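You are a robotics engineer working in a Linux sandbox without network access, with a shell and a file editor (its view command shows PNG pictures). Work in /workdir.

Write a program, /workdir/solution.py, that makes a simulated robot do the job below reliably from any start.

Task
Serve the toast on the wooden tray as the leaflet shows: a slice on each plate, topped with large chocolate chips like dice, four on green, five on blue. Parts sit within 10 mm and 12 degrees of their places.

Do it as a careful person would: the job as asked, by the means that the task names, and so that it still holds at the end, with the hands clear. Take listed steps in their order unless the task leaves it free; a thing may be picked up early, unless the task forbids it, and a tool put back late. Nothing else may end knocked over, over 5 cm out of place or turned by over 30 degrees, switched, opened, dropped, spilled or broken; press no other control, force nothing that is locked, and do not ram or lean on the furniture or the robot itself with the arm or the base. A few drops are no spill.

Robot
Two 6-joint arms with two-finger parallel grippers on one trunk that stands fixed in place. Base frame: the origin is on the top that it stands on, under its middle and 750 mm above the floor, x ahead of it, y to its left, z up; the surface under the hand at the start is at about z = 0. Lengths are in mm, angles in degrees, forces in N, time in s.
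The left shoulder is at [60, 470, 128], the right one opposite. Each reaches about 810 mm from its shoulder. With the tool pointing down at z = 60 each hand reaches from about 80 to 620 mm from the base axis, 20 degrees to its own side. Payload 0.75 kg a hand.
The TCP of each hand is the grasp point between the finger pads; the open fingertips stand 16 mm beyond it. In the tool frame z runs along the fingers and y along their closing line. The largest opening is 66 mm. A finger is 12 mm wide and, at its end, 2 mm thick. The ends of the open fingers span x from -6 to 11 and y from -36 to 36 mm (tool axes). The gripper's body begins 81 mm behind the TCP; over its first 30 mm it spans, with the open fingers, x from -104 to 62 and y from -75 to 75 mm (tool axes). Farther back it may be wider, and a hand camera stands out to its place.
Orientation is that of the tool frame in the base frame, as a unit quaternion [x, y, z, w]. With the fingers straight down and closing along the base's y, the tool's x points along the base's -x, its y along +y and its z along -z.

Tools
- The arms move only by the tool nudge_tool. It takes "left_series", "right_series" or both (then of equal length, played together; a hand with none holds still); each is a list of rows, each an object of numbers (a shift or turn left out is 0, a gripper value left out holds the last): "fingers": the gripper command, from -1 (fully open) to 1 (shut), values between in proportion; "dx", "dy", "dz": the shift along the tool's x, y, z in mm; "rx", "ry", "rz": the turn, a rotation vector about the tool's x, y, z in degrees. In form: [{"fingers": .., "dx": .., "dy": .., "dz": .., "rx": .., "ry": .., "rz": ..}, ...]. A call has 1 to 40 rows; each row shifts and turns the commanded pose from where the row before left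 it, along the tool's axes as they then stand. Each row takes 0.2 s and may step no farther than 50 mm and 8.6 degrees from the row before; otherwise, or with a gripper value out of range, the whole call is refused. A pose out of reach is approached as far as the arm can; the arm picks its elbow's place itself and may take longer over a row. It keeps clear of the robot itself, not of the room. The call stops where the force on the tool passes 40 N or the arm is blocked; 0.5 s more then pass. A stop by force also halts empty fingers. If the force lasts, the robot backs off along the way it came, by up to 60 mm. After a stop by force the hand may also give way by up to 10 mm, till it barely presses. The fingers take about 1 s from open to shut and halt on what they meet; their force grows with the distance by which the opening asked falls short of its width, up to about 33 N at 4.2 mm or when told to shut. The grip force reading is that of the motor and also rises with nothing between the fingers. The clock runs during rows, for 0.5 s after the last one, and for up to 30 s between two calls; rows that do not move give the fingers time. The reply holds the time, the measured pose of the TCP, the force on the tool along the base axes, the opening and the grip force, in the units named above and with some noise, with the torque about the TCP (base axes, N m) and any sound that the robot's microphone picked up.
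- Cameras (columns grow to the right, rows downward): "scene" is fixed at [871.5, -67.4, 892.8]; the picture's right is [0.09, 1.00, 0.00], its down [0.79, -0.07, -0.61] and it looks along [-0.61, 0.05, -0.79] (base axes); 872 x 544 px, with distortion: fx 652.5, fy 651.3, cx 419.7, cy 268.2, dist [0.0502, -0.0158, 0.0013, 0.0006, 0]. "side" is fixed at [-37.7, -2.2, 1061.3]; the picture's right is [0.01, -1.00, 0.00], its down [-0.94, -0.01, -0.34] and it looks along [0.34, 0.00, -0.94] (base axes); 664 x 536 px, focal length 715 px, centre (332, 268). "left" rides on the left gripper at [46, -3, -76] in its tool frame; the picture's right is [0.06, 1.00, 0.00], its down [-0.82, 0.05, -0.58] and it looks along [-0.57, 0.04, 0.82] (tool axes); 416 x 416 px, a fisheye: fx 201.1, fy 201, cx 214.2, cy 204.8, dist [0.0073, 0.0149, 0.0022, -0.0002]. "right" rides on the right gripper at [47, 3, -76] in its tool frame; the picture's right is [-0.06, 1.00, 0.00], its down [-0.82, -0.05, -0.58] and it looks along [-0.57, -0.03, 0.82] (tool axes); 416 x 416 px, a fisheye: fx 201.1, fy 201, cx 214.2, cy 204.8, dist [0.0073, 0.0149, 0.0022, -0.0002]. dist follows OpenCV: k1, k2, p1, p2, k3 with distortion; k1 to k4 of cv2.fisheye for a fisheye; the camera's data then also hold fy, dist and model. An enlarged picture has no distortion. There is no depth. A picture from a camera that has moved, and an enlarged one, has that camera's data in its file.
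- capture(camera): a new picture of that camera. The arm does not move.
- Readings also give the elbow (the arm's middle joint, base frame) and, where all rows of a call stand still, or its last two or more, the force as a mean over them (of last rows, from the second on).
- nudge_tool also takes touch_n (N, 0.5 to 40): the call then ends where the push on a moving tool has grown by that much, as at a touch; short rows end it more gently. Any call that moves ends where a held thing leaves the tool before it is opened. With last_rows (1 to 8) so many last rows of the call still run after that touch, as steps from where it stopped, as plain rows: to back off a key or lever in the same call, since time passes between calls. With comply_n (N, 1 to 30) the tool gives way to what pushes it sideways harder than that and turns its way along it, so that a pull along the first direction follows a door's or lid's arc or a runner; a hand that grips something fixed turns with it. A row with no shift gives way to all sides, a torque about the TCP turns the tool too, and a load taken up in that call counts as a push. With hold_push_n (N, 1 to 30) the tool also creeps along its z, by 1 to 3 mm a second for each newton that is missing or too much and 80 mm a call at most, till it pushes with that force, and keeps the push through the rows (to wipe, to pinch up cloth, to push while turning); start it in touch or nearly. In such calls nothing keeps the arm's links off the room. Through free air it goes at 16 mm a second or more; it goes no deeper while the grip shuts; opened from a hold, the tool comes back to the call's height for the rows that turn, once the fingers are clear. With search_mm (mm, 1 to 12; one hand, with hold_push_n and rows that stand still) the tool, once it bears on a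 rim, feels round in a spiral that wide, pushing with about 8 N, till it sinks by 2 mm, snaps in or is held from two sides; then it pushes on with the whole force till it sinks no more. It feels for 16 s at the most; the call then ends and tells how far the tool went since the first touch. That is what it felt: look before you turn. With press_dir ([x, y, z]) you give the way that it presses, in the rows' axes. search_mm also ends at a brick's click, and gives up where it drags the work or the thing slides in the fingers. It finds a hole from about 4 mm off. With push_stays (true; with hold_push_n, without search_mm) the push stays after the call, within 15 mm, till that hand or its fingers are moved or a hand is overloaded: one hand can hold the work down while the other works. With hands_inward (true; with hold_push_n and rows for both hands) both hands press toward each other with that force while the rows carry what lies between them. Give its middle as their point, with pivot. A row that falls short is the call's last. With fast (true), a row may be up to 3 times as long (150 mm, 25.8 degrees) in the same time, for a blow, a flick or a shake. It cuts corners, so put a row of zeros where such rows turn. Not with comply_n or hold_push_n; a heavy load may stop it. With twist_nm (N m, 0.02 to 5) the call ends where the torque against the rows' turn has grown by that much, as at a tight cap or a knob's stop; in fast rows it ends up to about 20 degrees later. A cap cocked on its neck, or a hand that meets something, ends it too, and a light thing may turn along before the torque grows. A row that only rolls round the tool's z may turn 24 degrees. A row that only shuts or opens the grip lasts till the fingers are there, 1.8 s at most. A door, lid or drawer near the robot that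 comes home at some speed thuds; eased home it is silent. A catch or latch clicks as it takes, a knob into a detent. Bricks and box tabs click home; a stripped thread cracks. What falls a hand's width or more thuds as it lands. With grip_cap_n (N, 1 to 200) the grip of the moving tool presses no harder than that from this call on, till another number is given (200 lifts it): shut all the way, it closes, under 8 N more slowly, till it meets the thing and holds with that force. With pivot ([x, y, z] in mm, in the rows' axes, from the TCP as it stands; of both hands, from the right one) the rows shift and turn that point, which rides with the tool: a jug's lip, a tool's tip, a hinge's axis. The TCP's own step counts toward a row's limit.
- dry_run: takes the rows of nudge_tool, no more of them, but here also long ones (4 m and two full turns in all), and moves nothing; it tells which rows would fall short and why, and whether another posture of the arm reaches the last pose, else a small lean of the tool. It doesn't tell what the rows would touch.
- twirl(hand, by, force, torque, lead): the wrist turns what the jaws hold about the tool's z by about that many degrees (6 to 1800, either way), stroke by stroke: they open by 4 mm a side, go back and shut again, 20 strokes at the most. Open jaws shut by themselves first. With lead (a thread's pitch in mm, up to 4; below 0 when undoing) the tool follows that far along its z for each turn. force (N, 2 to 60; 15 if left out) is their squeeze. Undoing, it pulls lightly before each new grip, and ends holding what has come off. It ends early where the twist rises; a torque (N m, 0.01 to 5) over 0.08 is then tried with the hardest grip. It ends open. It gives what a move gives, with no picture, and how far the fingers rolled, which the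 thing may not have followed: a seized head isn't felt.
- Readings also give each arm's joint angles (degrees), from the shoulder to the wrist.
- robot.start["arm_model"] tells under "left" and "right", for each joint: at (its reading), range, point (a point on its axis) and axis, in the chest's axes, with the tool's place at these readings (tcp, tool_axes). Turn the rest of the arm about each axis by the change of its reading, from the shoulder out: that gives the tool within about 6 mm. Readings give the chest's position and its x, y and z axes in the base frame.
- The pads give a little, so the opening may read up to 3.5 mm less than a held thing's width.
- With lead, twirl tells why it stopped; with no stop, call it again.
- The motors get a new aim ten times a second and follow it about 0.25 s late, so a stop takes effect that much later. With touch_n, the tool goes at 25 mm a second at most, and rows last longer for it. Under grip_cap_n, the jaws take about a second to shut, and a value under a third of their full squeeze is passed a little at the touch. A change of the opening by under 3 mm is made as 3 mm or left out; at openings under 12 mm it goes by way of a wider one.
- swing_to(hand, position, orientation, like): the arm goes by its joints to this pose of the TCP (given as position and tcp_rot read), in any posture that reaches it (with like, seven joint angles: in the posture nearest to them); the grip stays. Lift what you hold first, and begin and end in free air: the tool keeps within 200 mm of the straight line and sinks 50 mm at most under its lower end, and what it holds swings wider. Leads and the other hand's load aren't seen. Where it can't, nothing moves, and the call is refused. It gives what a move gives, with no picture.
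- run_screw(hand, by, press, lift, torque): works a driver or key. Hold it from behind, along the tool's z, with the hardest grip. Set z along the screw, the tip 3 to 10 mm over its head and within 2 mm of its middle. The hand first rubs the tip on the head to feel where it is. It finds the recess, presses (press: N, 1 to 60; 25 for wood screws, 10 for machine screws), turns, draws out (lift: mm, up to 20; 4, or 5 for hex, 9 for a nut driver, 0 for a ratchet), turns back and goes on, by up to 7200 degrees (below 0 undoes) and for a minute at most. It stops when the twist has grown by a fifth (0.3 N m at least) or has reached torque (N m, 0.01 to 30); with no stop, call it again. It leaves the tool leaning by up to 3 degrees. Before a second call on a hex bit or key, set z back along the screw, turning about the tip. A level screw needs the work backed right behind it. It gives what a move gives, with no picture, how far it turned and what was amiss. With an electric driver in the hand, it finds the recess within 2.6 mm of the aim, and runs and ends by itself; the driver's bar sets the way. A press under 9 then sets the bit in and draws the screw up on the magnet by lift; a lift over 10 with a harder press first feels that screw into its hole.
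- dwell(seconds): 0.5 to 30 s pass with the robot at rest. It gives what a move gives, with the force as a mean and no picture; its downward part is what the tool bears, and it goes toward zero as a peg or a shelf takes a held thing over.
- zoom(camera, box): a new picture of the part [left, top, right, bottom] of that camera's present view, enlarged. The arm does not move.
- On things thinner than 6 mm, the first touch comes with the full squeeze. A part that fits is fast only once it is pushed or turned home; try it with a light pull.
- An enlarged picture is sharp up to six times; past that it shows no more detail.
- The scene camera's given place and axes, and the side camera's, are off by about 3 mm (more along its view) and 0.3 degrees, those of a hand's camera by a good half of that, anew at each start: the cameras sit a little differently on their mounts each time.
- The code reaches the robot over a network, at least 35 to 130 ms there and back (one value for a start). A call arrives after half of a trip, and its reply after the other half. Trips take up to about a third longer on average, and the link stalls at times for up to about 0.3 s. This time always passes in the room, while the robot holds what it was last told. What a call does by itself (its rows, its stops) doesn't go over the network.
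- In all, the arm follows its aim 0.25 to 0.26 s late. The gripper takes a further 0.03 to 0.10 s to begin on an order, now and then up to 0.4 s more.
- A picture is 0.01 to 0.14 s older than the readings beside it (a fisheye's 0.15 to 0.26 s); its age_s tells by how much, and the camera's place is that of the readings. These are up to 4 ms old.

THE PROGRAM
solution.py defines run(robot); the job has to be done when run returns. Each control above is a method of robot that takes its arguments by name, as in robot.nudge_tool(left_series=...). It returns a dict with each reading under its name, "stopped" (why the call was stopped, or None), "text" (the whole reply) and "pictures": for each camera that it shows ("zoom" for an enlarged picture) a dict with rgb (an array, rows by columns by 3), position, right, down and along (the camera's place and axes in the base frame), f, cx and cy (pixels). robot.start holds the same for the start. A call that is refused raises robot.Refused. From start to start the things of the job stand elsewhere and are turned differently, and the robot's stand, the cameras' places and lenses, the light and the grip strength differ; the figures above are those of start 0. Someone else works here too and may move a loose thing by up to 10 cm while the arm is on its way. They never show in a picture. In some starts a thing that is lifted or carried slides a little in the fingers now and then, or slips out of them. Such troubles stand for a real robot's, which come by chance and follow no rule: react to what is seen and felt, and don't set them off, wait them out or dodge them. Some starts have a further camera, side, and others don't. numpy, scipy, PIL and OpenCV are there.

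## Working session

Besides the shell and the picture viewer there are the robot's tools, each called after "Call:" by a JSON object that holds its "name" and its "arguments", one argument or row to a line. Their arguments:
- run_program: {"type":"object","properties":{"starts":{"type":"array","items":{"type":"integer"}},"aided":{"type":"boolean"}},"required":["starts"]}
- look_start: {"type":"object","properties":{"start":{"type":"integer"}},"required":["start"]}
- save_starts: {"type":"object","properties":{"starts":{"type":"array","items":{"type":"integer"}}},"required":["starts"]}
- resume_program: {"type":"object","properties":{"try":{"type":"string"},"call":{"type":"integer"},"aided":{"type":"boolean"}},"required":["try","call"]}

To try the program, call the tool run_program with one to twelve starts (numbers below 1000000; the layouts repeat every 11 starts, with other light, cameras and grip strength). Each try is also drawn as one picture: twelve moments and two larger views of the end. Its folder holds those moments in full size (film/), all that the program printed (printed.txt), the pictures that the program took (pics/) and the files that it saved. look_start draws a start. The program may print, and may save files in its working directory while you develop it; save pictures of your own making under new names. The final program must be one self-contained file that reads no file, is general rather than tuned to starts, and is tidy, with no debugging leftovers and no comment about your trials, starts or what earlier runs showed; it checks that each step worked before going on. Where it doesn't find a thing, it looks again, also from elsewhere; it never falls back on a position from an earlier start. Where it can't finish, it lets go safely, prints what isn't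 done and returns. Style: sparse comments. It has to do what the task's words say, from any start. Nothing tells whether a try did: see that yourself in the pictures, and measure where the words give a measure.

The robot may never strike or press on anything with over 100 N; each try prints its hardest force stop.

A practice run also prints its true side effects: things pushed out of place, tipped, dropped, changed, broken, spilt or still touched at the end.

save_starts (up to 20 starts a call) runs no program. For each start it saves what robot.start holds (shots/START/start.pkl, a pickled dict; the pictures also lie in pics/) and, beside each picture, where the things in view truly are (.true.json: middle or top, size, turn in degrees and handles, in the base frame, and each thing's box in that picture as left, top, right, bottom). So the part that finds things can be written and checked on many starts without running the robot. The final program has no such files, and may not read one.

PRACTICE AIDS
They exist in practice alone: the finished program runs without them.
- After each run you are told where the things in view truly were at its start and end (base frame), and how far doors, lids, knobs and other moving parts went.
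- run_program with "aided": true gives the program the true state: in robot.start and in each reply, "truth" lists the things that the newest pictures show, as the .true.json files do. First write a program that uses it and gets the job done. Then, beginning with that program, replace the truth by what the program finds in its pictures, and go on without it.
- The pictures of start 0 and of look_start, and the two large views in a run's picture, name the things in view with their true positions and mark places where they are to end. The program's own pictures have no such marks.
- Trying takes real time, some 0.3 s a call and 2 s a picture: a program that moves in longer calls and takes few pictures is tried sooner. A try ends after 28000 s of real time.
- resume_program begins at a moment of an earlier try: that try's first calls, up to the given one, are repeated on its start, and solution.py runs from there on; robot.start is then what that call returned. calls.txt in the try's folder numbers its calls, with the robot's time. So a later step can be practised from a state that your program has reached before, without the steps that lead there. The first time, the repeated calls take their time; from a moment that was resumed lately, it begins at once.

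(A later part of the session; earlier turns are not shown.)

Call:
{"name": "run_program", "arguments": {
  "starts": [77,78,79,80,81,82,83,84,85,86,87]
}}

```text
start 77: the program ran to its end; ended at 793 s after 436 calls; force stops 0; side effects: none; picture: runs/059_start77/film.png
truly, at the start (base frame, mm): wooden tray middle [255.0, 17.0, 9.0], turned 22.0 degrees; green plate middle [122.0, 290.0, 10.0], turned 72.0 degrees; toast slice middle [349.0, 329.0, 67.0], turned -109.0 degrees; large chocolate chip middle [478.0, -306.0, 10.0], turned -107.0 degrees; large chocolate chip middle [516.0, -292.0, 10.0], turned -60.0 degrees; large chocolate chip middle [529.0, -254.0, 10.0], turned -13.0 degrees; large chocolate chip middle [507.0, -219.0, 10.0], turned 34.0 degrees; blue plate middle [201.0, -276.0, 10.0], turned 52.0 degrees; toast slice middle [398.0, 312.0, 67.0], turned -109.0 degrees; large chocolate chip middle [466.0, -215.0, 10.0], turned 81.0 degrees; large chocolate chip middle [438.0, -244.0, 10.0], turned 128.0 degrees; large chocolate chip middle [443.0, -285.0, 10.0], turned 175.0 degrees; large chocolate chip middle [492.0, -273.0, 10.0], turned -138.0 degrees; large chocolate chip middle [472.0, -246.0, 10.0], turned -91.0 degrees; wooden toast stand middle [373.0, 320.0, 28.0], turned -109.0 degrees; wide yellow dish middle [482.0, -259.0, 16.0], turned -107.0 degrees
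truly, at the end (base frame, mm): wooden tray middle [255.0, 17.0, 9.0], turned 22.0 degrees; green plate middle [331.0, 46.0, 15.0], turned 64.0 degrees; toast slice middle [333.0, 37.0, 23.0], turned 24.0 degrees; large chocolate chip middle [167.0, -46.0, 34.0], turned -62.0 degrees; large chocolate chip middle [365.0, 27.0, 35.0], turned -12.0 degrees; large chocolate chip middle [193.0, 22.0, 35.0], turned 34.0 degrees; large chocolate chip middle [148.0, 5.0, 35.0], turned 108.0 degrees; blue plate middle [180.0, -12.0, 15.0], turned 64.0 degrees; toast slice middle [180.0, -13.0, 23.0], turned -161.0 degrees; large chocolate chip middle [300.0, 60.0, 35.0], turned 111.0 degrees; large chocolate chip middle [179.0, -11.0, 35.0], turned 173.0 degrees; large chocolate chip middle [211.0, -30.0, 34.0], turned -140.0 degrees; large chocolate chip middle [318.0, 7.0, 36.0], turned -107.0 degrees; large chocolate chip middle [346.0, 76.0, 34.0], turned -16.0 degrees; wooden toast stand middle [373.0, 321.0, 28.0], turned -109.0 degrees; wide yellow dish middle [487.0, -257.0, 16.0], turned -107.0 degrees
The toast is served.

start 78: the program ran to its end; ended at 746 s after 419 calls; force stops 0; side effects: none; picture: runs/059_start78/film.png
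truly, at the start (base frame, mm): wooden tray middle [281.0, 12.0, 9.0], turned 83.0 degrees; green plate middle [158.0, 305.0, 10.0], turned 86.0 degrees; toast slice middle [351.0, 328.0, 67.0], turned -94.0 degrees; large chocolate chip middle [567.0, -281.0, 10.0], turned -52.0 degrees; large chocolate chip middle [578.0, -242.0, 10.0], turned -5.0 degrees; large chocolate chip middle [553.0, -209.0, 10.0], turned 42.0 degrees; large chocolate chip middle [512.0, -208.0, 10.0], turned 89.0 degrees; blue plate middle [148.0, -307.0, 10.0], turned -19.0 degrees; toast slice middle [403.0, 325.0, 67.0], turned -94.0 degrees; large chocolate chip middle [486.0, -239.0, 10.0], turned 136.0 degrees; large chocolate chip middle [494.0, -279.0, 10.0], turned -177.0 degrees; large chocolate chip middle [530.0, -298.0, 10.0], turned -130.0 degrees; large chocolate chip middle [548.0, -251.0, 10.0], turned -83.0 degrees; large chocolate chip middle [514.0, -251.0, 10.0], turned -36.0 degrees; leaflet middle [569.0, 142.0, 133.0], turned -92.0 degrees; wide yellow dish middle [531.0, -251.0, 16.0], turned -52.0 degrees
truly, at the end (base frame, mm): wooden tray middle [283.0, 13.0, 9.0], turned 83.0 degrees; green plate middle [294.0, 89.0, 15.0], turned -85.0 degrees; toast slice middle [280.0, -67.0, 23.0], turned -97.0 degrees; large chocolate chip middle [275.0, -70.0, 35.0], turned -24.0 degrees; large chocolate chip middle [266.0, 69.0, 35.0], turned 41.0 degrees; large chocolate chip middle [251.0, -41.0, 35.0], turned 55.0 degrees; large chocolate chip middle [299.0, -95.0, 35.0], turned 118.0 degrees; blue plate middle [274.0, -66.0, 15.0], turned -37.0 degrees; toast slice middle [300.0, 89.0, 23.0], turned -94.0 degrees; large chocolate chip middle [323.0, 113.0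, 35.0], turned -147.0 degrees; large chocolate chip middle [244.0, -89.0, 35.0], turned -144.0 degrees; large chocolate chip middle [303.0, -48.0, 35.0], turned -86.0 degrees; large chocolate chip middle [270.0, 118.0, 35.0], turned -28.0 degrees; large chocolate chip middle [323.0, 63.0, 35.0], turned -5.0 degrees; wooden toast stand middle [377.0, 326.0, 28.0], turned -93.0 degrees; wide yellow dish middle [532.0, -250.0, 16.0], turned -51.0 degrees
The toast is served.

start 79: the program ran to its end; ended at 781 s after 433 calls; force stops 0; side effects: none; picture: runs/059_start79/film.png
truly, at the start (base frame, mm): wooden tray middle [287.0, 28.0, 9.0], turned 177.0 degrees; green plate middle [172.0, 271.0, 10.0], turned -28.0 degrees; toast slice middle [374.0, 240.0, 67.0], turned -90.0 degrees; large chocolate chip middle [486.0, -421.0, 10.0], turned -115.0 degrees; large chocolate chip middle [526.0, -413.0, 10.0], turned -68.0 degrees; large chocolate chip middle [544.0, -376.0, 10.0], turned -21.0 degrees; large chocolate chip middle [527.0, -339.0, 10.0], turned 26.0 degrees; blue plate middle [150.0, -197.0, 10.0], turned 11.0 degrees; toast slice middle [426.0, 239.0, 67.0], turned -90.0 degrees; large chocolate chip middle [487.0, -329.0, 10.0], turned 73.0 degrees; large chocolate chip middle [455.0, -354.0, 10.0], turned 120.0 degrees; large chocolate chip middle [454.0, -395.0, 10.0], turned 167.0 degrees; large chocolate chip middle [504.0, -390.0, 10.0], turned -146.0 degrees; large chocolate chip middle [489.0, -360.0, 10.0], turned -99.0 degrees; wide yellow dish middle [497.0, -375.0, 16.0], turned -115.0 degrees; wooden toast stand middle [400.0, 239.0, 28.0], turned -90.0 degrees
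truly, at the end (base frame, mm): wooden tray middle [287.0, 28.0, 9.0], turned 177.0 degrees; green plate middle [204.0, 32.0, 15.0], turned 148.0 degrees; toast slice middle [203.0, 39.0, 23.0], turned 178.0 degrees; large chocolate chip middle [342.0, -3.0, 33.0], turned -68.0 degrees; large chocolate chip middle [344.0, 50.0, 33.0], turned -8.0 degrees; large chocolate chip middle [368.0, 24.0, 33.0], turned 24.0 degrees; large chocolate chip middle [226.0, 5.0, 35.0], turned 85.0 degrees; blue plate middle [368.0, 25.0, 15.0], turned -11.0 degrees; toast slice middle [367.0, 27.0, 22.0], turned 1.0 degrees; large chocolate chip middle [179.0, 8.0, 35.0], turned 147.0 degrees; large chocolate chip middle [180.0, 62.0, 35.0], turned -164.0 degrees; large chocolate chip middle [392.0, -3.0, 33.0], turned -120.0 degrees; large chocolate chip middle [392.0, 53.0, 32.0], turned -72.0 degrees; large chocolate chip middle [229.0, 61.0, 35.0], turned -6.0 degrees; wide yellow dish middle [499.0, -373.0, 16.0], turned -115.0 degrees; wooden toast stand middle [400.0, 239.0, 28.0], turned -91.0 degrees
The toast is served.

start 80: the program ran to its end; ended at 831 s after 440 calls; force stops 0; side effects: none; picture: runs/059_start80/film.png
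truly, at the start (base frame, mm): wooden tray middle [260.0, -45.0, 9.0], turned 4.0 degrees; green plate middle [208.0, 301.0, 10.0], turned -27.0 degrees; toast slice middle [404.0, 253.0, 67.0], turned -122.0 degrees; large chocolate chip middle [477.0, -319.0, 10.0], turned -102.0 degrees; large chocolate chip middle [514.0, -302.0, 10.0], turned -55.0 degrees; large chocolate chip middle [524.0, -262.0, 10.0], turned -8.0 degrees; large chocolate chip middle [499.0, -229.0, 10.0], turned 39.0 degrees; blue plate middle [278.0, -294.0, 10.0], turned -94.0 degrees; toast slice middle [448.0, 225.0, 67.0], turned -122.0 degrees; large chocolate chip middle [459.0, -229.0, 10.0], turned 86.0 degrees; large chocolate chip middle [432.0, -260.0, 10.0], turned 133.0 degrees; large chocolate chip middle [441.0, -300.0, 10.0], turned 180.0 degrees; large chocolate chip middle [488.0, -284.0, 10.0], turned -133.0 degrees; large chocolate chip middle [467.0, -258.0, 10.0], turned -86.0 degrees; wide yellow dish middle [478.0, -271.0, 16.0], turned -102.0 degrees; wooden toast stand middle [426.0, 239.0, 28.0], turned -122.0 degrees
truly, at the end (base frame, mm): wooden tray middle [259.0, -43.0, 9.0], turned 4.0 degrees; green plate middle [178.0, -50.0, 15.0], turned -172.0 degrees; toast slice middle [178.0, -48.0, 23.0], turned -173.0 degrees; large chocolate chip middle [205.0, -74.0, 35.0], turned -42.0 degrees; large chocolate chip middle [340.0, -37.0, 35.0], turned -11.0 degrees; large chocolate chip middle [316.0, -13.0, 35.0], turned 38.0 degrees; large chocolate chip middle [363.0, -8.0, 35.0], turned 69.0 degrees; blue plate middle [340.0, -38.0, 15.0], turned -72.0 degrees; toast slice middle [342.0, -33.0, 23.0], turned -174.0 degrees; large chocolate chip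 middle [150.0, -25.0, 35.0], turned 146.0 degrees; large chocolate chip middle [319.0, -65.0, 35.0], turned 164.0 degrees; large chocolate chip middle [366.0, -61.0, 35.0], turned -151.0 degrees; large chocolate chip middle [157.0, -78.0, 35.0], turned -73.0 degrees; large chocolate chip middle [200.0, -21.0, 35.0], turned -38.0 degrees; wooden toast stand middle [424.0, 240.0, 28.0], turned -122.0 degrees; wide yellow dish middle [482.0, -266.0, 16.0], turned -102.0 degrees
green plate on the tray: the green plate has moved; looking again
The toast is served.

start 81: the program ran to its end; ended at 780 s after 430 calls; force stops 0; side effects: none; picture: runs/059_start81/film.png
truly, at the start (base frame, mm): wooden tray middle [273.0, -42.0, 9.0], turned -170.0 degrees; green plate middle [206.0, 325.0, 10.0], turned -108.0 degrees; toast slice middle [399.0, 173.0, 67.0], turned -104.0 degrees; large chocolate chip middle [471.0, -366.0, 10.0], turned -84.0 degrees; large chocolate chip middle [501.0, -338.0, 10.0], turned -37.0 degrees; large chocolate chip middle [498.0, -297.0, 10.0], turned 10.0 degrees; large chocolate chip middle [464.0, -274.0, 10.0], turned 57.0 degrees; blue plate middle [242.0, -360.0, 10.0], turned -67.0 degrees; toast slice middle [450.0, 161.0, 67.0], turned -104.0 degrees; large chocolate chip middle [425.0, -286.0, 10.0], turned 104.0 degrees; large chocolate chip middle [410.0, -324.0, 10.0], turned 151.0 degrees; large chocolate chip middle [431.0, -360.0, 10.0], turned -162.0 degrees; large chocolate chip middle [471.0, -330.0, 10.0], turned -115.0 degrees; large chocolate chip middle [442.0, -312.0, 10.0], turned -68.0 degrees; wide yellow dish middle [457.0, -321.0, 16.0], turned -84.0 degrees; wooden toast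 stand middle [424.0, 167.0, 28.0], turned -104.0 degrees
truly, at the end (base frame, mm): wooden tray middle [273.0, -41.0, 9.0], turned -170.0 degrees; green plate middle [195.0, -56.0, 15.0], turned -94.0 degrees; toast slice middle [193.0, -51.0, 23.0], turned -171.0 degrees; large chocolate chip middle [352.0, -26.0, 35.0], turned -38.0 degrees; large chocolate chip middle [223.0, -75.0, 35.0], turned 10.0 degrees; large chocolate chip middle [380.0, -50.0, 35.0], turned 40.0 degrees; large chocolate chip middle [334.0, -57.0, 35.0], turned 87.0 degrees; blue plate middle [353.0, -29.0, 15.0], turned 142.0 degrees; toast slice middle [351.0, -23.0, 23.0], turned -171.0 degrees; large chocolate chip middle [165.0, -31.0, 35.0], turned 165.0 degrees; large chocolate chip middle [373.0, 5.0, 35.0], turned -136.0 degrees; large chocolate chip middle [323.0, -3.0, 35.0], turned -118.0 degrees; large chocolate chip middle [174.0, -85.0, 35.0], turned -56.0 degrees; large chocolate chip middle [211.0, -25.0, 35.0], turned -5.0 degrees; wide yellow dish middle [461.0, -318.0, 16.0], turned -84.0 degrees; wooden toast stand middle [424.0, 167.0, 28.0], turned -104.0 degrees
blue plate on the tray: the blue plate has moved; looking again
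The toast is served.

start 82: the program ran to its end; ended at 1045 s after 545 calls; force stops 0; side effects: none; picture: runs/059_start82/film.png
truly, at the start (base frame, mm): wooden tray middle [269.0, 9.0, 9.0], turned -15.0 degrees; green plate middle [179.0, 287.0, 10.0], turned -48.0 degrees; toast slice middle [413.0, 270.0, 67.0], turned -106.0 degrees; large chocolate chip middle [448.0, -435.0, 10.0], turned -90.0 degrees; large chocolate chip middle [481.0, -411.0, 10.0], turned -43.0 degrees; large chocolate chip middle [482.0, -370.0, 10.0], turned 4.0 degrees; large chocolate chip middle [451.0, -344.0, 10.0], turned 51.0 degrees; blue plate middle [166.0, -261.0, 10.0], turned 12.0 degrees; toast slice middle [463.0, 256.0, 67.0], turned -106.0 degrees; large chocolate chip middle [411.0, -351.0, 10.0], turned 98.0 degrees; large chocolate chip middle [392.0, -387.0, 10.0], turned 145.0 degrees; large chocolate chip middle [408.0, -424.0, 10.0], turned -168.0 degrees; large chocolate chip middle [452.0, -400.0, 10.0], turned -121.0 degrees; large chocolate chip middle [425.0, -379.0, 10.0], turned -74.0 degrees; wide yellow dish middle [439.0, -389.0, 16.0], turned -90.0 degrees; wooden toast stand middle [438.0, 263.0, 28.0], turned -106.0 degrees
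truly, at the end (base frame, mm): wooden tray middle [269.0, 8.0, 9.0], turned -15.0 degrees; green plate middle [190.0, 25.0, 15.0], turned -50.0 degrees; toast slice middle [192.0, 36.0, 23.0], turned 166.0 degrees; large chocolate chip middle [330.0, 16.0, 35.0], turned -62.0 degrees; large chocolate chip middle [206.0, -1.0, 34.0], turned 28.0 degrees; large chocolate chip middle [349.0, -15.0, 35.0], turned 46.0 degrees; large chocolate chip middle [364.0, -46.0, 35.0], turned 94.0 degrees; blue plate middle [347.0, -20.0, 15.0], turned -21.0 degrees; toast slice middle [348.0, -13.0, 23.0], turned -12.0 degrees; large chocolate chip middle [175.0, 66.0, 36.0], turned 142.0 degrees; large chocolate chip middle [317.0, -34.0, 35.0], turned -169.0 degrees; large chocolate chip middle [377.0, 8.0, 35.0], turned -64.0 degrees; large chocolate chip middle [159.0, 11.0, 34.0], turned -48.0 degrees; large chocolate chip middle [221.0, 52.0, 36.0], turned 0.0 degrees; wide yellow dish middle [433.0, -392.0, 16.0], turned -91.0 degrees; wooden toast stand middle [438.0, 263.0, 28.0], turned -106.0 degrees
blue plate on the tray: the blue plate cannot be reached; looking again
blue plate on the tray: the blue plate cannot be reached; looking again
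blue plate on the tray: the blue plate cannot be reached; looking again
blue plate on the tray: the blue plate cannot be reached; looking again
The toast is served.

start 83: the program ran to its end; ended at 863 s after 477 calls; force stops 0; side effects: none; picture: runs/059_start83/film.png
truly, at the start (base frame, mm): wooden tray middle [274.0, -12.0, 9.0], turned 2.0 degrees; green plate middle [163.0, 277.0, 10.0], turned 115.0 degrees; toast slice middle [431.0, 204.0, 67.0], turned -94.0 degrees; large chocolate chip middle [498.0, -423.0, 10.0], turned -79.0 degrees; large chocolate chip middle [526.0, -393.0, 10.0], turned -32.0 degrees; large chocolate chip middle [520.0, -353.0, 10.0], turned 15.0 degrees; large chocolate chip middle [484.0, -333.0, 10.0], turned 62.0 degrees; blue plate middle [263.0, -298.0, 10.0], turned -131.0 degrees; toast slice middle [483.0, 200.0, 67.0], turned -94.0 degrees; large chocolate chip middle [446.0, -348.0, 10.0], turned 109.0 degrees; large chocolate chip middle [434.0, -387.0, 10.0], turned 156.0 degrees; large chocolate chip middle [457.0, -420.0, 10.0], turned -157.0 degrees; large chocolate chip middle [495.0, -388.0, 10.0], turned -110.0 degrees; large chocolate chip middle [466.0, -372.0, 10.0], turned -63.0 degrees; wide yellow dish middle [481.0, -380.0, 16.0], turned -79.0 degrees; wooden toast stand middle [457.0, 202.0, 28.0], turned -94.0 degrees
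truly, at the end (base frame, mm): wooden tray middle [274.0, -13.0, 9.0], turned 1.0 degrees; green plate middle [196.0, -17.0, 15.0], turned 128.0 degrees; toast slice middle [194.0, -10.0, 23.0], turned -176.0 degrees; large chocolate chip middle [356.0, -13.0, 35.0], turned -34.0 degrees; large chocolate chip middle [221.0, -39.0, 35.0], turned 29.0 degrees; large chocolate chip middle [382.0, -37.0, 35.0], turned 47.0 degrees; large chocolate chip middle [334.0, -42.0, 35.0], turned 91.0 degrees; blue plate middle [353.0, -13.0, 15.0], turned -141.0 degrees; toast slice middle [355.0, -10.0, 23.0], turned -177.0 degrees; large chocolate chip middle [167.0, 11.0, 35.0], turned -177.0 degrees; large chocolate chip middle [377.0, 16.0, 35.0], turned -116.0 degrees; large chocolate chip middle [330.0, 12.0, 34.0], turned -128.0 degrees; large chocolate chip middle [171.0, -41.0, 35.0], turned -53.0 degrees; large chocolate chip middle [216.0, 14.0, 35.0], turned -2.0 degrees; wide yellow dish middle [478.0, -378.0, 16.0], turned -80.0 degrees; wooden toast stand middle [452.0, 203.0, 28.0], turned -93.0 degrees
blue plate on the tray: the blue plate has moved; looking again
slice on the green plate: stopped in row 7 (left hand): the held thing left the tool; the commanded pose is now the measured one; looking again
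The toast is served.

start 84: the program ran to its end; ended at 558 s after 327 calls; force stops 0; side effects: none; picture: runs/059_start84/film.png
truly, at the start (base frame, mm): wooden tray middle [286.0, 20.0, 9.0], turned 174.0 degrees; green plate middle [214.0, 306.0, 10.0], turned 174.0 degrees; toast slice middle [377.0, 262.0, 67.0], turned -84.0 degrees; large chocolate chip middle [458.0, -332.0, 10.0], turned -89.0 degrees; large chocolate chip middle [490.0, -307.0, 10.0], turned -42.0 degrees; large chocolate chip middle [491.0, -266.0, 10.0], turned 5.0 degrees; large chocolate chip middle [459.0, -240.0, 10.0], turned 52.0 degrees; blue plate middle [147.0, -254.0, 10.0], turned 90.0 degrees; toast slice middle [428.0, 268.0, 67.0], turned -84.0 degrees; large chocolate chip middle [419.0, -249.0, 10.0], turned 99.0 degrees; large chocolate chip middle [401.0, -286.0, 10.0], turned 146.0 degrees; large chocolate chip middle [418.0, -323.0, 10.0], turned -167.0 degrees; large chocolate chip middle [461.0, -296.0, 10.0], turned -120.0 degrees; large chocolate chip middle [434.0, -276.0, 10.0], turned -73.0 degrees; wide yellow dish middle [448.0, -286.0, 16.0], turned -89.0 degrees; wooden toast stand middle [403.0, 265.0, 28.0], turned -84.0 degrees
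truly, at the end (base frame, mm): wooden tray middle [286.0, 20.0, 9.0], turned 173.0 degrees; green plate middle [205.0, 29.0, 15.0], turned 168.0 degrees; toast slice middle [366.0, 10.0, 23.0], turned -3.0 degrees; large chocolate chip middle [458.0, -332.0, 10.0], turned -89.0 degrees; large chocolate chip middle [490.0, -307.0, 10.0], turned -42.0 degrees; large chocolate chip middle [491.0, -266.0, 10.0], turned 5.0 degrees; large chocolate chip middle [459.0, -240.0, 10.0], turned 52.0 degrees; blue plate middle [365.0, 2.0, 15.0], turned 61.0 degrees; toast slice middle [206.0, 37.0, 23.0], turned 175.0 degrees; large chocolate chip middle [419.0, -249.0, 10.0], turned 99.0 degrees; large chocolate chip middle [401.0, -286.0, 10.0], turned 146.0 degrees; large chocolate chip middle [418.0, -323.0, 10.0], turned -167.0 degrees; large chocolate chip middle [461.0, -296.0, 10.0], turned -120.0 degrees; large chocolate chip middle [434.0, -276.0, 10.0], turned -73.0 degrees; wooden toast stand middle [402.0, 265.0, 28.0], turned -84.0 degrees; wide yellow dish middle [448.0, -286.0, 16.0], turned -89.0 degrees
blue plate on the tray: the blue plate cannot be reached; looking again
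blue plate on the tray: the blue plate cannot be reached; looking again
blue plate on the tray: the blue plate cannot be reached; looking again
blue plate on the tray: the blue plate cannot be reached; looking again
blue plate on the tray: the blue plate cannot be reached; looking again
blue plate on the tray: the blue plate cannot be reached; looking again
blue plate on the tray: the blue plate cannot be reached; looking again
blue plate on the tray: the blue plate cannot be reached; looking again
blue plate on the tray: the blue plate cannot be reached; looking again
Stopped: no success with: blue plate on the tray
Not done: chip 1 on green, chip 2 on green, chip 3 on green, chip 4 on green, chip 1 on blue, chip 2 on blue, chip 3 on blue, chip 4 on blue, chip 5 on blue

start 85: the program ran to its end; ended at 774 s after 424 calls; force stops 0; side effects: none; picture: runs/059_start85/film.png
truly, at the start (base frame, mm): wooden tray middle [245.0, 0.0, 9.0], turned -90.0 degrees; green plate middle [18.0, 178.0, 10.0], turned -17.0 degrees; toast slice middle [334.0, 283.0, 67.0], turned -94.0 degrees; large chocolate chip middle [378.0, -335.0, 10.0], turned -81.0 degrees; large chocolate chip middle [407.0, -305.0, 10.0], turned -34.0 degrees; large chocolate chip middle [402.0, -265.0, 10.0], turned 13.0 degrees; large chocolate chip middle [367.0, -244.0, 10.0], turned 60.0 degrees; blue plate middle [123.0, -274.0, 10.0], turned 179.0 degrees; toast slice middle [386.0, 280.0, 67.0], turned -94.0 degrees; large chocolate chip middle [329.0, -257.0, 10.0], turned 107.0 degrees; large chocolate chip middle [316.0, -296.0, 10.0], turned 154.0 degrees; large chocolate chip middle [338.0, -330.0, 10.0], turned -159.0 degrees; large chocolate chip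 middle [377.0, -299.0, 10.0], turned -112.0 degrees; large chocolate chip middle [347.0, -282.0, 10.0], turned -65.0 degrees; wooden toast stand middle [360.0, 281.0, 28.0], turned -94.0 degrees; wide yellow dish middle [362.0, -290.0, 16.0], turned -81.0 degrees
truly, at the end (base frame, mm): wooden tray middle [243.0, -2.0, 9.0], turned -90.0 degrees; green plate middle [246.0, 76.0, 15.0], turned -46.0 degrees; toast slice middle [247.0, 77.0, 23.0], turned -90.0 degrees; large chocolate chip middle [246.0, -83.0, 35.0], turned -28.0 degrees; large chocolate chip middle [271.0, -109.0, 35.0], turned -7.0 degrees; large chocolate chip middle [220.0, -56.0, 35.0], turned 58.0 degrees; large chocolate chip middle [218.0, -103.0, 35.0], turned 91.0 degrees; blue plate middle [242.0, -81.0, 15.0], turned -120.0 degrees; toast slice middle [249.0, -81.0, 23.0], turned -92.0 degrees; large chocolate chip middle [270.0, 53.0, 34.0], turned 125.0 degrees; large chocolate chip middle [215.0, 101.0, 35.0], turned -99.0 degrees; large chocolate chip middle [218.0, 53.0, 35.0], turned -121.0 degrees; large chocolate chip middle [269.0, -60.0, 35.0], turned -81.0 degrees; large chocolate chip middle [270.0, 101.0, 35.0], turned 28.0 degrees; wide yellow dish middle [338.0, -298.0, 16.0], turned -80.0 degrees; wooden toast stand middle [358.0, 282.0, 28.0], turned -94.0 degrees
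The toast is served.

start 86: the program ran to its end; ended at 709 s after 397 calls; force stops 0; side effects: none; picture: runs/059_start86/film.png
truly, at the start (base frame, mm): wooden tray middle [242.0, 9.0, 9.0], turned 90.0 degrees; green plate middle [222.0, 350.0, 10.0], turned -117.0 degrees; toast slice middle [372.0, 300.0, 67.0], turned -85.0 degrees; large chocolate chip middle [403.0, -388.0, 10.0], turned -70.0 degrees; large chocolate chip middle [426.0, -354.0, 10.0], turned -23.0 degrees; large chocolate chip middle [413.0, -315.0, 10.0], turned 24.0 degrees; large chocolate chip middle [375.0, -301.0, 10.0], turned 71.0 degrees; blue plate middle [62.0, -269.0, 10.0], turned 97.0 degrees; toast slice middle [424.0, 304.0, 67.0], turned -85.0 degrees; large chocolate chip middle [340.0, -322.0, 10.0], turned 118.0 degrees; large chocolate chip middle [334.0, -362.0, 10.0], turned 165.0 degrees; large chocolate chip middle [362.0, -392.0, 10.0], turned -148.0 degrees; large chocolate chip middle [395.0, -353.0, 10.0], turned -101.0 degrees; large chocolate chip middle [363.0, -343.0, 10.0], turned -54.0 degrees; wide yellow dish middle [379.0, -348.0, 16.0], turned -70.0 degrees; wooden toast stand middle [398.0, 302.0, 28.0], turned -85.0 degrees
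truly, at the end (base frame, mm): wooden tray middle [241.0, 9.0, 9.0], turned 90.0 degrees; green plate middle [239.0, 89.0, 15.0], turned 165.0 degrees; toast slice middle [246.0, -71.0, 23.0], turned -91.0 degrees; large chocolate chip middle [216.0, -48.0, 35.0], turned -8.0 degrees; large chocolate chip middle [270.0, -49.0, 35.0], turned 24.0 degrees; large chocolate chip middle [243.0, -71.0, 35.0], turned 69.0 degrees; large chocolate chip middle [215.0, 65.0, 35.0], turned 146.0 degrees; blue plate middle [241.0, -71.0, 15.0], turned 57.0 degrees; toast slice middle [246.0, 87.0, 23.0], turned -91.0 degrees; large chocolate chip middle [218.0, 111.0, 34.0], turned -123.0 degrees; large chocolate chip middle [269.0, 110.0, 35.0], turned -75.0 degrees; large chocolate chip middle [215.0, -95.0, 35.0], turned -87.0 degrees; large chocolate chip middle [272.0, -96.0, 35.0], turned -56.0 degrees; large chocolate chip middle [271.0, 64.0, 36.0], turned 60.0 degrees; wide yellow dish middle [373.0, -354.0, 16.0], turned -69.0 degrees; wooden toast stand middle [395.0, 302.0, 28.0], turned -85.0 degrees
The toast is served.

start 87: the program ran to its end; ended at 822 s after 427 calls; force stops 0; side effects: none; picture: runs/059_start87/film.png
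truly, at the start (base frame, mm): wooden tray middle [266.0, -14.0, 9.0], turned 21.0 degrees; green plate middle [173.0, 266.0, 10.0], turned -68.0 degrees; toast slice middle [408.0, 273.0, 67.0], turned -107.0 degrees; large chocolate chip middle [487.0, -388.0, 10.0], turned -119.0 degrees; large chocolate chip middle [527.0, -382.0, 10.0], turned -72.0 degrees; large chocolate chip middle [548.0, -347.0, 10.0], turned -25.0 degrees; large chocolate chip middle [534.0, -309.0, 10.0], turned 22.0 degrees; blue plate middle [243.0, -429.0, 10.0], turned -146.0 degrees; toast slice middle [458.0, 258.0, 67.0], turned -107.0 degrees; large chocolate chip middle [495.0, -296.0, 10.0], turned 69.0 degrees; large chocolate chip middle [461.0, -319.0, 10.0], turned 116.0 degrees; large chocolate chip middle [457.0, -360.0, 10.0], turned 163.0 degrees; large chocolate chip middle [507.0, -359.0, 10.0], turned -150.0 degrees; large chocolate chip middle [494.0, -328.0, 10.0], turned -103.0 degrees; wide yellow dish middle [501.0, -343.0, 16.0], turned -119.0 degrees; wooden toast stand middle [433.0, 266.0, 28.0], turned -107.0 degrees
truly, at the end (base frame, mm): wooden tray middle [266.0, -14.0, 9.0], turned 21.0 degrees; green plate middle [342.0, 15.0, 15.0], turned -77.0 degrees; toast slice middle [344.0, 14.0, 23.0], turned 25.0 degrees; large chocolate chip middle [203.0, -14.0, 34.0], turned -57.0 degrees; large chocolate chip middle [223.0, -65.0, 35.0], turned -13.0 degrees; large chocolate chip middle [191.0, -47.0, 35.0], turned 30.0 degrees; large chocolate chip middle [311.0, 30.0, 35.0], turned 54.0 degrees; blue plate middle [191.0, -43.0, 15.0], turned 86.0 degrees; toast slice middle [192.0, -52.0, 23.0], turned -159.0 degrees; large chocolate chip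 middle [355.0, 50.0, 35.0], turned 127.0 degrees; large chocolate chip middle [375.0, -2.0, 35.0], turned 141.0 degrees; large chocolate chip middle [160.0, -29.0, 35.0], turned -138.0 degrees; large chocolate chip middle [176.0, -82.0, 36.0], turned -93.0 degrees; large chocolate chip middle [330.0, -19.0, 34.0], turned -71.0 degrees; wide yellow dish middle [492.0, -345.0, 16.0], turned -120.0 degrees; wooden toast stand middle [432.0, 266.0, 28.0], turned -107.0 degrees
The toast is served.
```

```bash
cd /workdir; cp solution.py sol_059.py; ls runs/059_start84 | head; cat runs/059_start84/printed.txt | head -5; ls runs/059_start84/film | head -20; cat dev/talk.py | head -80
```

```text
calls.txt
film
film.png
pics
printed.txt
solution.py
blue plate on the tray: the blue plate cannot be reached; looking again
blue plate on the tray: the blue plate cannot be reached; looking again
blue plate on the tray: the blue plate cannot be reached; looking again
blue plate on the tray: the blue plate cannot be reached; looking again
blue plate on the tray: the blue plate cannot be reached; looking again
00_0s.png
01_39s.png
02_84s.png
03_118s.png
04_158s.png
05_214s.png
06_258s.png
07_332s.png
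08_417s.png
09_467s.png
10_492s.png
11_558s.png


SPY = 0
_diag = open('diag.txt' if 'JOB' not in globals() else '/tmp/diag.txt', 'w')
def note(*a, **k): print(*a, **k, file=_diag, flush=True)


def _wrap(cls, name, before=None, after=None):
    f = getattr(cls, name)
    def g(s, *a, **k):
        if before: before(s, *a, **k)
        r = f(s, *a, **k)
        if after: after(s, r, *a, **k)
        return r
    setattr(cls, name, g)
def _at(s): return f'[{len(s.robot.log)} p{s.robot.n}]'
def _true(s, key, name, spot=(0, 0)):
    place = s.plate_place(name); tr = true_of(s.robot, 'tray', np.zeros(3)); t = true_of(s.robot, key, apply(place, (*spot, 15)))
    if not tr or not t: return ''
    yaw = tr['yaw'] + 180 * (abs(wrap(tr['yaw'] - bearing(place[:, 0]))) > 90)
    p = apply(inv(move(*tr['centre'][:2]) @ Rz(yaw) @ move(PLATE_PLACES[name] + spot[0], spot[1])), t['centre'])
    return f"T {p[:2]} z{t['foot_top_z'][0]:.0f}-{t['foot_top_z'][1]:.0f} y{wrap(t['yaw'] - yaw):.0f} t{t['tilt']}"
def _looked(s, r, cam):
    bad = [t.name for t, v in r[1].items() if v is False and not t.held()]
    if bad: note(_at(s), cam.name, 'misses', bad)
_wrap(Scene, 'look', after=_looked)
_wrap(Scene, 'refit', after=lambda s, r, v, t, fit, *a: r is not fit and note(_at(s), 'refit', t.name, f'{fit.support:.2f}->{r.support:.2f}'))
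_wrap(Hands, 'pinch', after=lambda s, r, arm, t, *a, **k: note(f'{arm.side[0]} op {arm.opening}/{arm.squeeze}', end=' '))
_wrap(Hands, 'carry', after=lambda s, r, arm, p: note(f'-> {arm.opening}/{arm.squeeze} h{wrap(bearing(arm.at()[:, 2]) - bearing(s.plate_place("blue")[:, 0])):.0f} l{180 - tilt(arm.at()):.0f}', end=' '))
_wrap(Job, 'set_plate', after=lambda s, r, n: note(_at(s), n, (inv(s.plate_place(n)) @ s.plates[n].at())[:3, 3], _true(s, n, n)))
def _seen(s, r, cam, *needed):
    if cam.parent and not cam.parent.load and 14 < cam.parent.opening < 17.5 and not needed:
        n = min(s.plates, key=lambda n: norm(s.plates[n].at()[:3, 3] - apply(cam.parent.at(), (0, 0, 80))))
        note('open', -s.plate_offset(n), _true(s, n, n), end=' ')
_wrap(Hands, 'see', after=_seen)
_wrap(Job, 'set_slice', after=lambda s, r, n: note(_at(s), 'slice', untwist(inv(up(s.plate_place(n), SLICE_ON_PLATE)) @ s.served[n].at()), _true(s, 'slice', n, (0, 2.7))))
def _chip(s, r, n, spot):
    c = min(s.served[n].chips, key=lambda c: norm(c - s.chip_place(n, spot)), default=np.zeros(3))
    note(_at(s), 'chip', f'm{s.chip_miss(n, spot):.2f}', apply(inv(s.plate_place(n)) @ s.served[n].at(), c)[:2] - spot, _true(s, 'chip', n, spot))
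_wrap(Job, 'set_chip', after=_chip)

import pickle
_exam = []
def _inspected(s, view, arm, surface, *a):
    if a and 'JOB' not in globals():
        t = true_of(s.robot, 'slice', surface.at()[:3, 3]); into = inv(arm.camera.at()) @ surface.at()
        off = (apply(surface.at(), (0, 2.7, 0)) - t['centre']) * [1, 1, 0] if t else 0
        _exam.append(dict(pic=view.lens, into=into, white=arm.camera.white, n=len(_exam) // 4, S=surface.at(), chips=[(c, true_of(s.robot, 'chip', apply(surface.at(), c) - off)) for c in s.chips_in(view, surface)[0]]))
        with open('exam.pkl', 'wb') as f: pickle.dump(_exam, f)
_wrap(Hands, 'inspect', after=_inspected)
_wrap(Hands, 'examine', after=lambda s, r, arm, t: note(_at(s), 'examine', [(c[:2].round(), round(h)) for c, h in t.toppled], 'true', [(c[:2].round(), u['tilt']) for c, u in _exam[-1]['chips'] if u and u['tilt'] > 10]))
_wrap(Job, 'right_chip', after=lambda s, r, t, c, h: note(_at(s), 'righted', (true_of(s.robot, 'chip', apply(t.at(), c)) or {}).get('tilt'), min(t.chips, key=lambda o: norm(o - c)) - c))

_lay = Job.lay_slice
def _lay_slice(s, name):
    arm = s.served[name].parent; order = arm.order; out = []
    def spy(rows, **k):
        r = order(rows, **k)
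        if arm.at()[2, 3] < 150 and norm((arm.at() - s.slice_place(name))[:2, 3]) < 90:
            s.robot.capture(camera='scene'); P = s.slice_place(name)[:3, 3]; H = Rz(-bearing(arm.at()[:, 2]))
            H = Rz(-bearing(s.slice_place(name)[:, 0]) - 90 * round((bearing(arm.at()[:, 2]) - bearing(s.slice_place(name)[:, 0])) / 90))
            t, p = true_of(s.robot, 'slice', P), true_of(s.robot, name, P)
            if t and p: out.append(f"   {arm.opening:.0f} tip {apply(H, apply(arm.at(), TIP) - P).round()} c {apply(H, t['centre'] - P).round()} t{min(t['tilt'], 180 - t['tilt'])} foot {t['foot_top_z'][0]} pl {apply(H, p['centre'] - P)[:2].round()}")
        return r
    arm.order = spy
    try: _lay(s, name)
    finally: del arm.order; note('\n' + '\n'.join(out))
if SPY: Job.lay_slice = _lay_slice

_wrap(Job, 'attempt', after=lambda s, r, text, step: r or note(_at(s), 'TROUBLE', text))
_jobs = []
_wrap(Job, 'prepare', before=lambda s: _jobs.append(s))
_run0 = run
def run(robot):
    _run0(robot)
    s = _jobs[0]; th = {}
    for c in s.fixed + [a.camera for a in s.arms]:
        robot.capture(camera=c.name)
        for t in robot.truth or []: th[t['name'], tuple(t['centre'])] = t
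    th = list(th.values()); get = lambda k, p: min((t for t in th if k in t['name']), key=lambda t: norm(np.subtract(t['centre'], p)))
```

```bash
cd /workdir && cat src/65_grips.py src/60_room.py
```

```text
# Grips: tool poses in the frame of what is gripped

RIM_OPENING = 18.0
PUSH_OPENING = 34.0
CHIP_OPENING = 25.0
SLICE_OPENING = 30.0
FACE_OVERLAP = 22.0
SOFT_OPENINGS = [SLICE_THICKNESS - squeeze for squeeze in (0.7, 1.1, 1.7, 2.7, 3.7)]


def aimed(position, heading, lean=0.0, roll=0.0):
    """A tool pose that points down, leaning toward a heading."""
    return move(*position) @ Rz(heading) @ Ry(180 - lean) @ Rz(roll)


def up(pose, height):
    return move(z=height) @ pose


def back(pose, distance):
    return pose @ move(z=-distance)


def about(point, spin):
    return move(*point) @ twist(np.r_[0, 0, 0, spin]) @ move(*-point)


def rim_grip(roll):
    """One finger under a plate's rim and one on it."""
    return aimed((-PLATE_RADIUS, 0, PLATE_RIM), 0, 45) @ move(-4.5, 0, 14) @ Rz(roll) @ move(*-TIP)


def chip_grip(lean):
    return aimed((0, 0, 0.5 + lean / 24), 0, lean) @ move(-lean / 8) @ move(*-TIP)


def waist_grip(lean, roll):
    """Across the foot of a chip that lies on its side, pointing along x."""
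    return aimed((0, 0, 7.5), 0, lean, roll) @ move(z=5.5) @ move(*-TIP)


def to_edge(way):
    """A pose in a slice's frame, moved along its y to the slice's edge."""
    steps = [way @ move(y=r) for r in np.arange(70, 0, -0.5)]
    return next((pose for pose in steps if within(SLICE_OUTLINE, pose[:, 3])), way)


def face_grip(side, roll):
    """A finger on each face of a slice, coming from its round end (side 0) or from beside it."""
    edge = to_edge(move(y=15) @ Rz(-side))
    return edge @ move(y=-FACE_OVERLAP) @ Rx(90) @ Rz(roll) @ move(*-TIP)


def scooping(grip, angle):
    """Where the open fingers meet a slice, and where they hold it, tipped up by that angle."""
    along, under = grip[:3, 2], [0, 0, -SLICE_THICKNESS / 2]
    spin = angle * np.cross([0, 0, 1], along)
    foot = along * (SLICE_OUTLINE @ along[:2]).max() + under
    edge = apply(grip, TIP) - FACE_OVERLAP * along + under
    entry = back(up(grip, 5), 9) if angle else grip
    return about(edge, spin) @ entry, about(foot, spin) @ grip


def edge_touch(side, lever, lean, roll):
    """Both fingertips, set PUSH_OPENING apart, against one edge of a slice."""
    way = move(y=-6) @ Rz(side) @ move(lever)
    a, b = (to_edge(way @ move(x=s * PUSH_OPENING / 2))[:3, 3] for s in (-1, 1))
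    outward = unit(np.cross([0, 0, 1], b - a))
    middle = (a + b) / 2 + 8 * outward + [0, 0, 1]
    return aimed(middle, bearing(-outward), lean, roll) @ move(*-TIP), outward


def laying(grip, slope):
    """Tool poses that lay a slice down at the origin.

    It is stood on its far edge. The open lower finger then lets the near edge down, turned so
    steep that it does not drag the slice as it leaves. A slice comes to rest a little toward the
    hand and toward its round end.
    """
    edges = np.array([(1.0, 0, 0), (-1, 0, 0), (0, 1, 0), (0, -1, 0)])
    near = edges[np.argmin(edges @ grip[:3, 2])]
    axis, under = np.cross(near, [0, 0, 1]), [0, 0, -SLICE_THICKNESS / 2]
    tip = apply(grip, TIP) * [1, 1, 0]
    foot = near * (SLICE_OUTLINE @ near[:2]).min() + under
    edge = to_edge(move(*tip) @ Rz(bearing(near) - 90))[:3, 3]
    opened = up(grip, (FULLY_OPEN - SLICE_THICKNESS) / 2)

    def propping(angle, steepness, overlap):
        return (about(foot, angle * axis) @ about(edge + under, (steepness - angle) * axis)
                @ move(*edge - tip - overlap * near) @ opened)

    steep = propping(17, 77, 13)
    poses = [about(foot, slope * axis) @ grip, propping(slope - 17, 62, 16), steep,
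             move(*22 * near) @ steep]
    return [move(*-2 * near - [0, 4.5, 0]) @ pose for pose in poses]


# Ways through the room

GROUND, KEEP_OUT = 'ground', 'keep out'
FIXTURES = [(GROUND, solid(move(z=-500), (2000, 2000, 500))),
            ('stand', solid(move(z=50), (50, 50, 50), 50)),
            ('stand', solid(move(-20, 0, 500), (50, 32, 500), 30))]
FIXTURES += [(kind, solid(move(60, y, z), (r, r, z), r)) for y in (-470, 470) for kind, r, z in
             (('shoulder', 100, 10), ('shoulder', 75, 85), (KEEP_OUT, 130, 12), (KEEP_OUT, 100, 90))]
FIXTURES += [('wall', solid(move(y=y), (2000, 100, 2000))) for y in (-705, 780)]
SAFE_GAP = 8.0


class Room:
    """The room as an arm meets it. Its fingers and its load may touch what is named."""

    def __init__(self, scene, arm, opening, touching=(), without=(), load=None):
        self.arm = arm
        items = list(FIXTURES)
        for thing in scene.present():
            if thing.parent is not arm and thing not in without:
                items += [(thing, (thing.at() @ T, half, r)) for T, half, r in thing.solids]
        if scene.tray.known:
            items.append((GROUND, solid(scene.tray.at(), (170, 90, TRAY_FLOOR))))
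        for T, (low, high) in scene.other(arm).boxes():
            items.append(('arm', solid(T @ move(*np.add(low, high) / 2),
                                       np.subtract(high, low) / 2 + 20)))
        self.into = np.array([inv(s[0]) for _, s in items])
        self.radius = np.array([[s[2]] for _, s in items])
        self.core = np.array([s[1] for _, s in items]) - self.radius * [1, 1, 0]
        load = np.zeros((0, 3)) if load is None else load
        fingers = np.vstack(finger_pair(opening, (0, 7, 14, 21, 28, 36, 45, 60, 75)))
        self.points = np.vstack([load, fingers, HAND_POINTS])
        self.allowance = np.zeros((len(items), len(self.points) + sum(map(len, LINK_POINTS))))
        self.allowance[:, len(load):len(load) + len(fingers)] = SAFE_GAP - 1
        self.allowance[[owner in touching for owner, _ in items], :len(load) + len(fingers)] = 1e3
        self.allowance[[owner == KEEP_OUT for owner, _ in items], :len(load)] = 1e3

    def distances(self, points):
        local = points @ self.into[:, :3, :3].transpose(0, 2, 1) + self.into[:, None, :3, 3]
        x, y, z = (abs(local) - self.core[:, None]).transpose(2, 0, 1)

        def corner(a, b):
            return np.hypot(np.maximum(a, 0), np.maximum(b, 0)) + np.minimum(np.maximum(a, b), 0)

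        return corner(corner(x, y) - self.radius, z)

    def clearance(self, q):
        upper, fore, tool = self.arm.links(q)
        points = np.vstack([apply(tool, self.points), apply(upper, LINK_POINTS[0]),
                            apply(fore, LINK_POINTS[1])])
        return (self.distances(points) + self.allowance).min()

    def ease(self, *poses):
        """From 0 where a pose cannot be taken to 1 where hand and joints have room to spare."""
        angles = [self.arm.joints(pose) for pose in poses]
        bend = min(80 - np.ptp(angles, axis=0).max(), *map(joint_room, angles))
        if bend <= 0:
            return 0.0
        gap = max(0, min(map(self.clearance, angles)) - SAFE_GAP)
        return (1 - math.exp(-bend / 10)) * (1 - math.exp(-gap / 8))

    def sweep(self, start, end, step):
        """About the shoulder, changing height, reach and lean evenly."""
        arm = self.arm
        a, b = (bearing((pose - arm.base)[:3, 3]) for pose in (start, end))
        first, last = (Rz(-c) @ inv(arm.base) @ pose for c, pose in ((a, start), (b, end)))
        shift, spin = last[:3, 3] - first[:3, 3], untwist(inv(first) @ last)[3:]
        arc = np.radians(b - a) * norm(first[:2, 3] + last[:2, 3]) / 2
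        count = 1 + int(max(np.hypot(arc, norm(shift)), 5 * (norm(spin) + abs(b - a))) / step)
        return [arm.joints(arm.base @ Rz(a + t * (b - a)) @ move(*t * shift) @ first
                           @ twist(np.r_[0, 0, 0, t * spin])) for t in eased(count)]

    def unwind(self, start, end, step):
        a, b = self.arm.joints(start), self.arm.joints(end)
        count = 1 + int(norm((b - a) * [9, 7, 7, 5, 5, 5]) / step)
        return [a + t * (b - a) for t in eased(count)]

    def detour(self, via, start, end, step):
        return self.unwind(start, via, step) + self.unwind(via, end, step)

    def route(self, start, end, step):
        """The lowest clear way: up, across and down."""
        arm = self.arm
        ends = [arm.joints(start), arm.joints(end)]
        gaps = [min(SAFE_GAP, self.clearance(q) - 1) for q in ends]
        bend = min(0, *map(joint_room, ends)) - 3
        ways = list(itertools.product((0, 70, 110, 160, 220, 280, 340), (self.sweep, self.unwind)))
        for height, q, roll, fold in itertools.product((0, 140), ends, ends, (-20, 10, -50)):
            via = arm.links(np.r_[q[0], fold, 70 - fold, roll[3:]])[2]
            ways.append((height, functools.partial(self.detour, via)))
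        best, most = None, -12
        for height, across in ways:
            a, b = (move(z=max(0, height - pose[2, 3])) @ pose for pose in (start, end))
            legs = [arm.line(start, a, step), across(a, b, step), arm.line(b, end, step)]
            path = sum(legs, [])
            jump = abs(np.diff(ends[:1] + path, axis=0)).max()
            if min(map(joint_room, path)) < bend or jump > 25:
                continue
            spare = min(gain * (self.clearance(q) - gap) for leg, gap, gain in
                        zip(legs, (gaps[0], 20, gaps[1]), (3, 1, 3)) for q in leg)
            if spare >= 0:
                return path
            if spare > most:
                best, most = path, spare
        return best


def joint_room(q):
    return min((q - JOINT_LOW).min(), (JOINT_HIGH - q).min())
```

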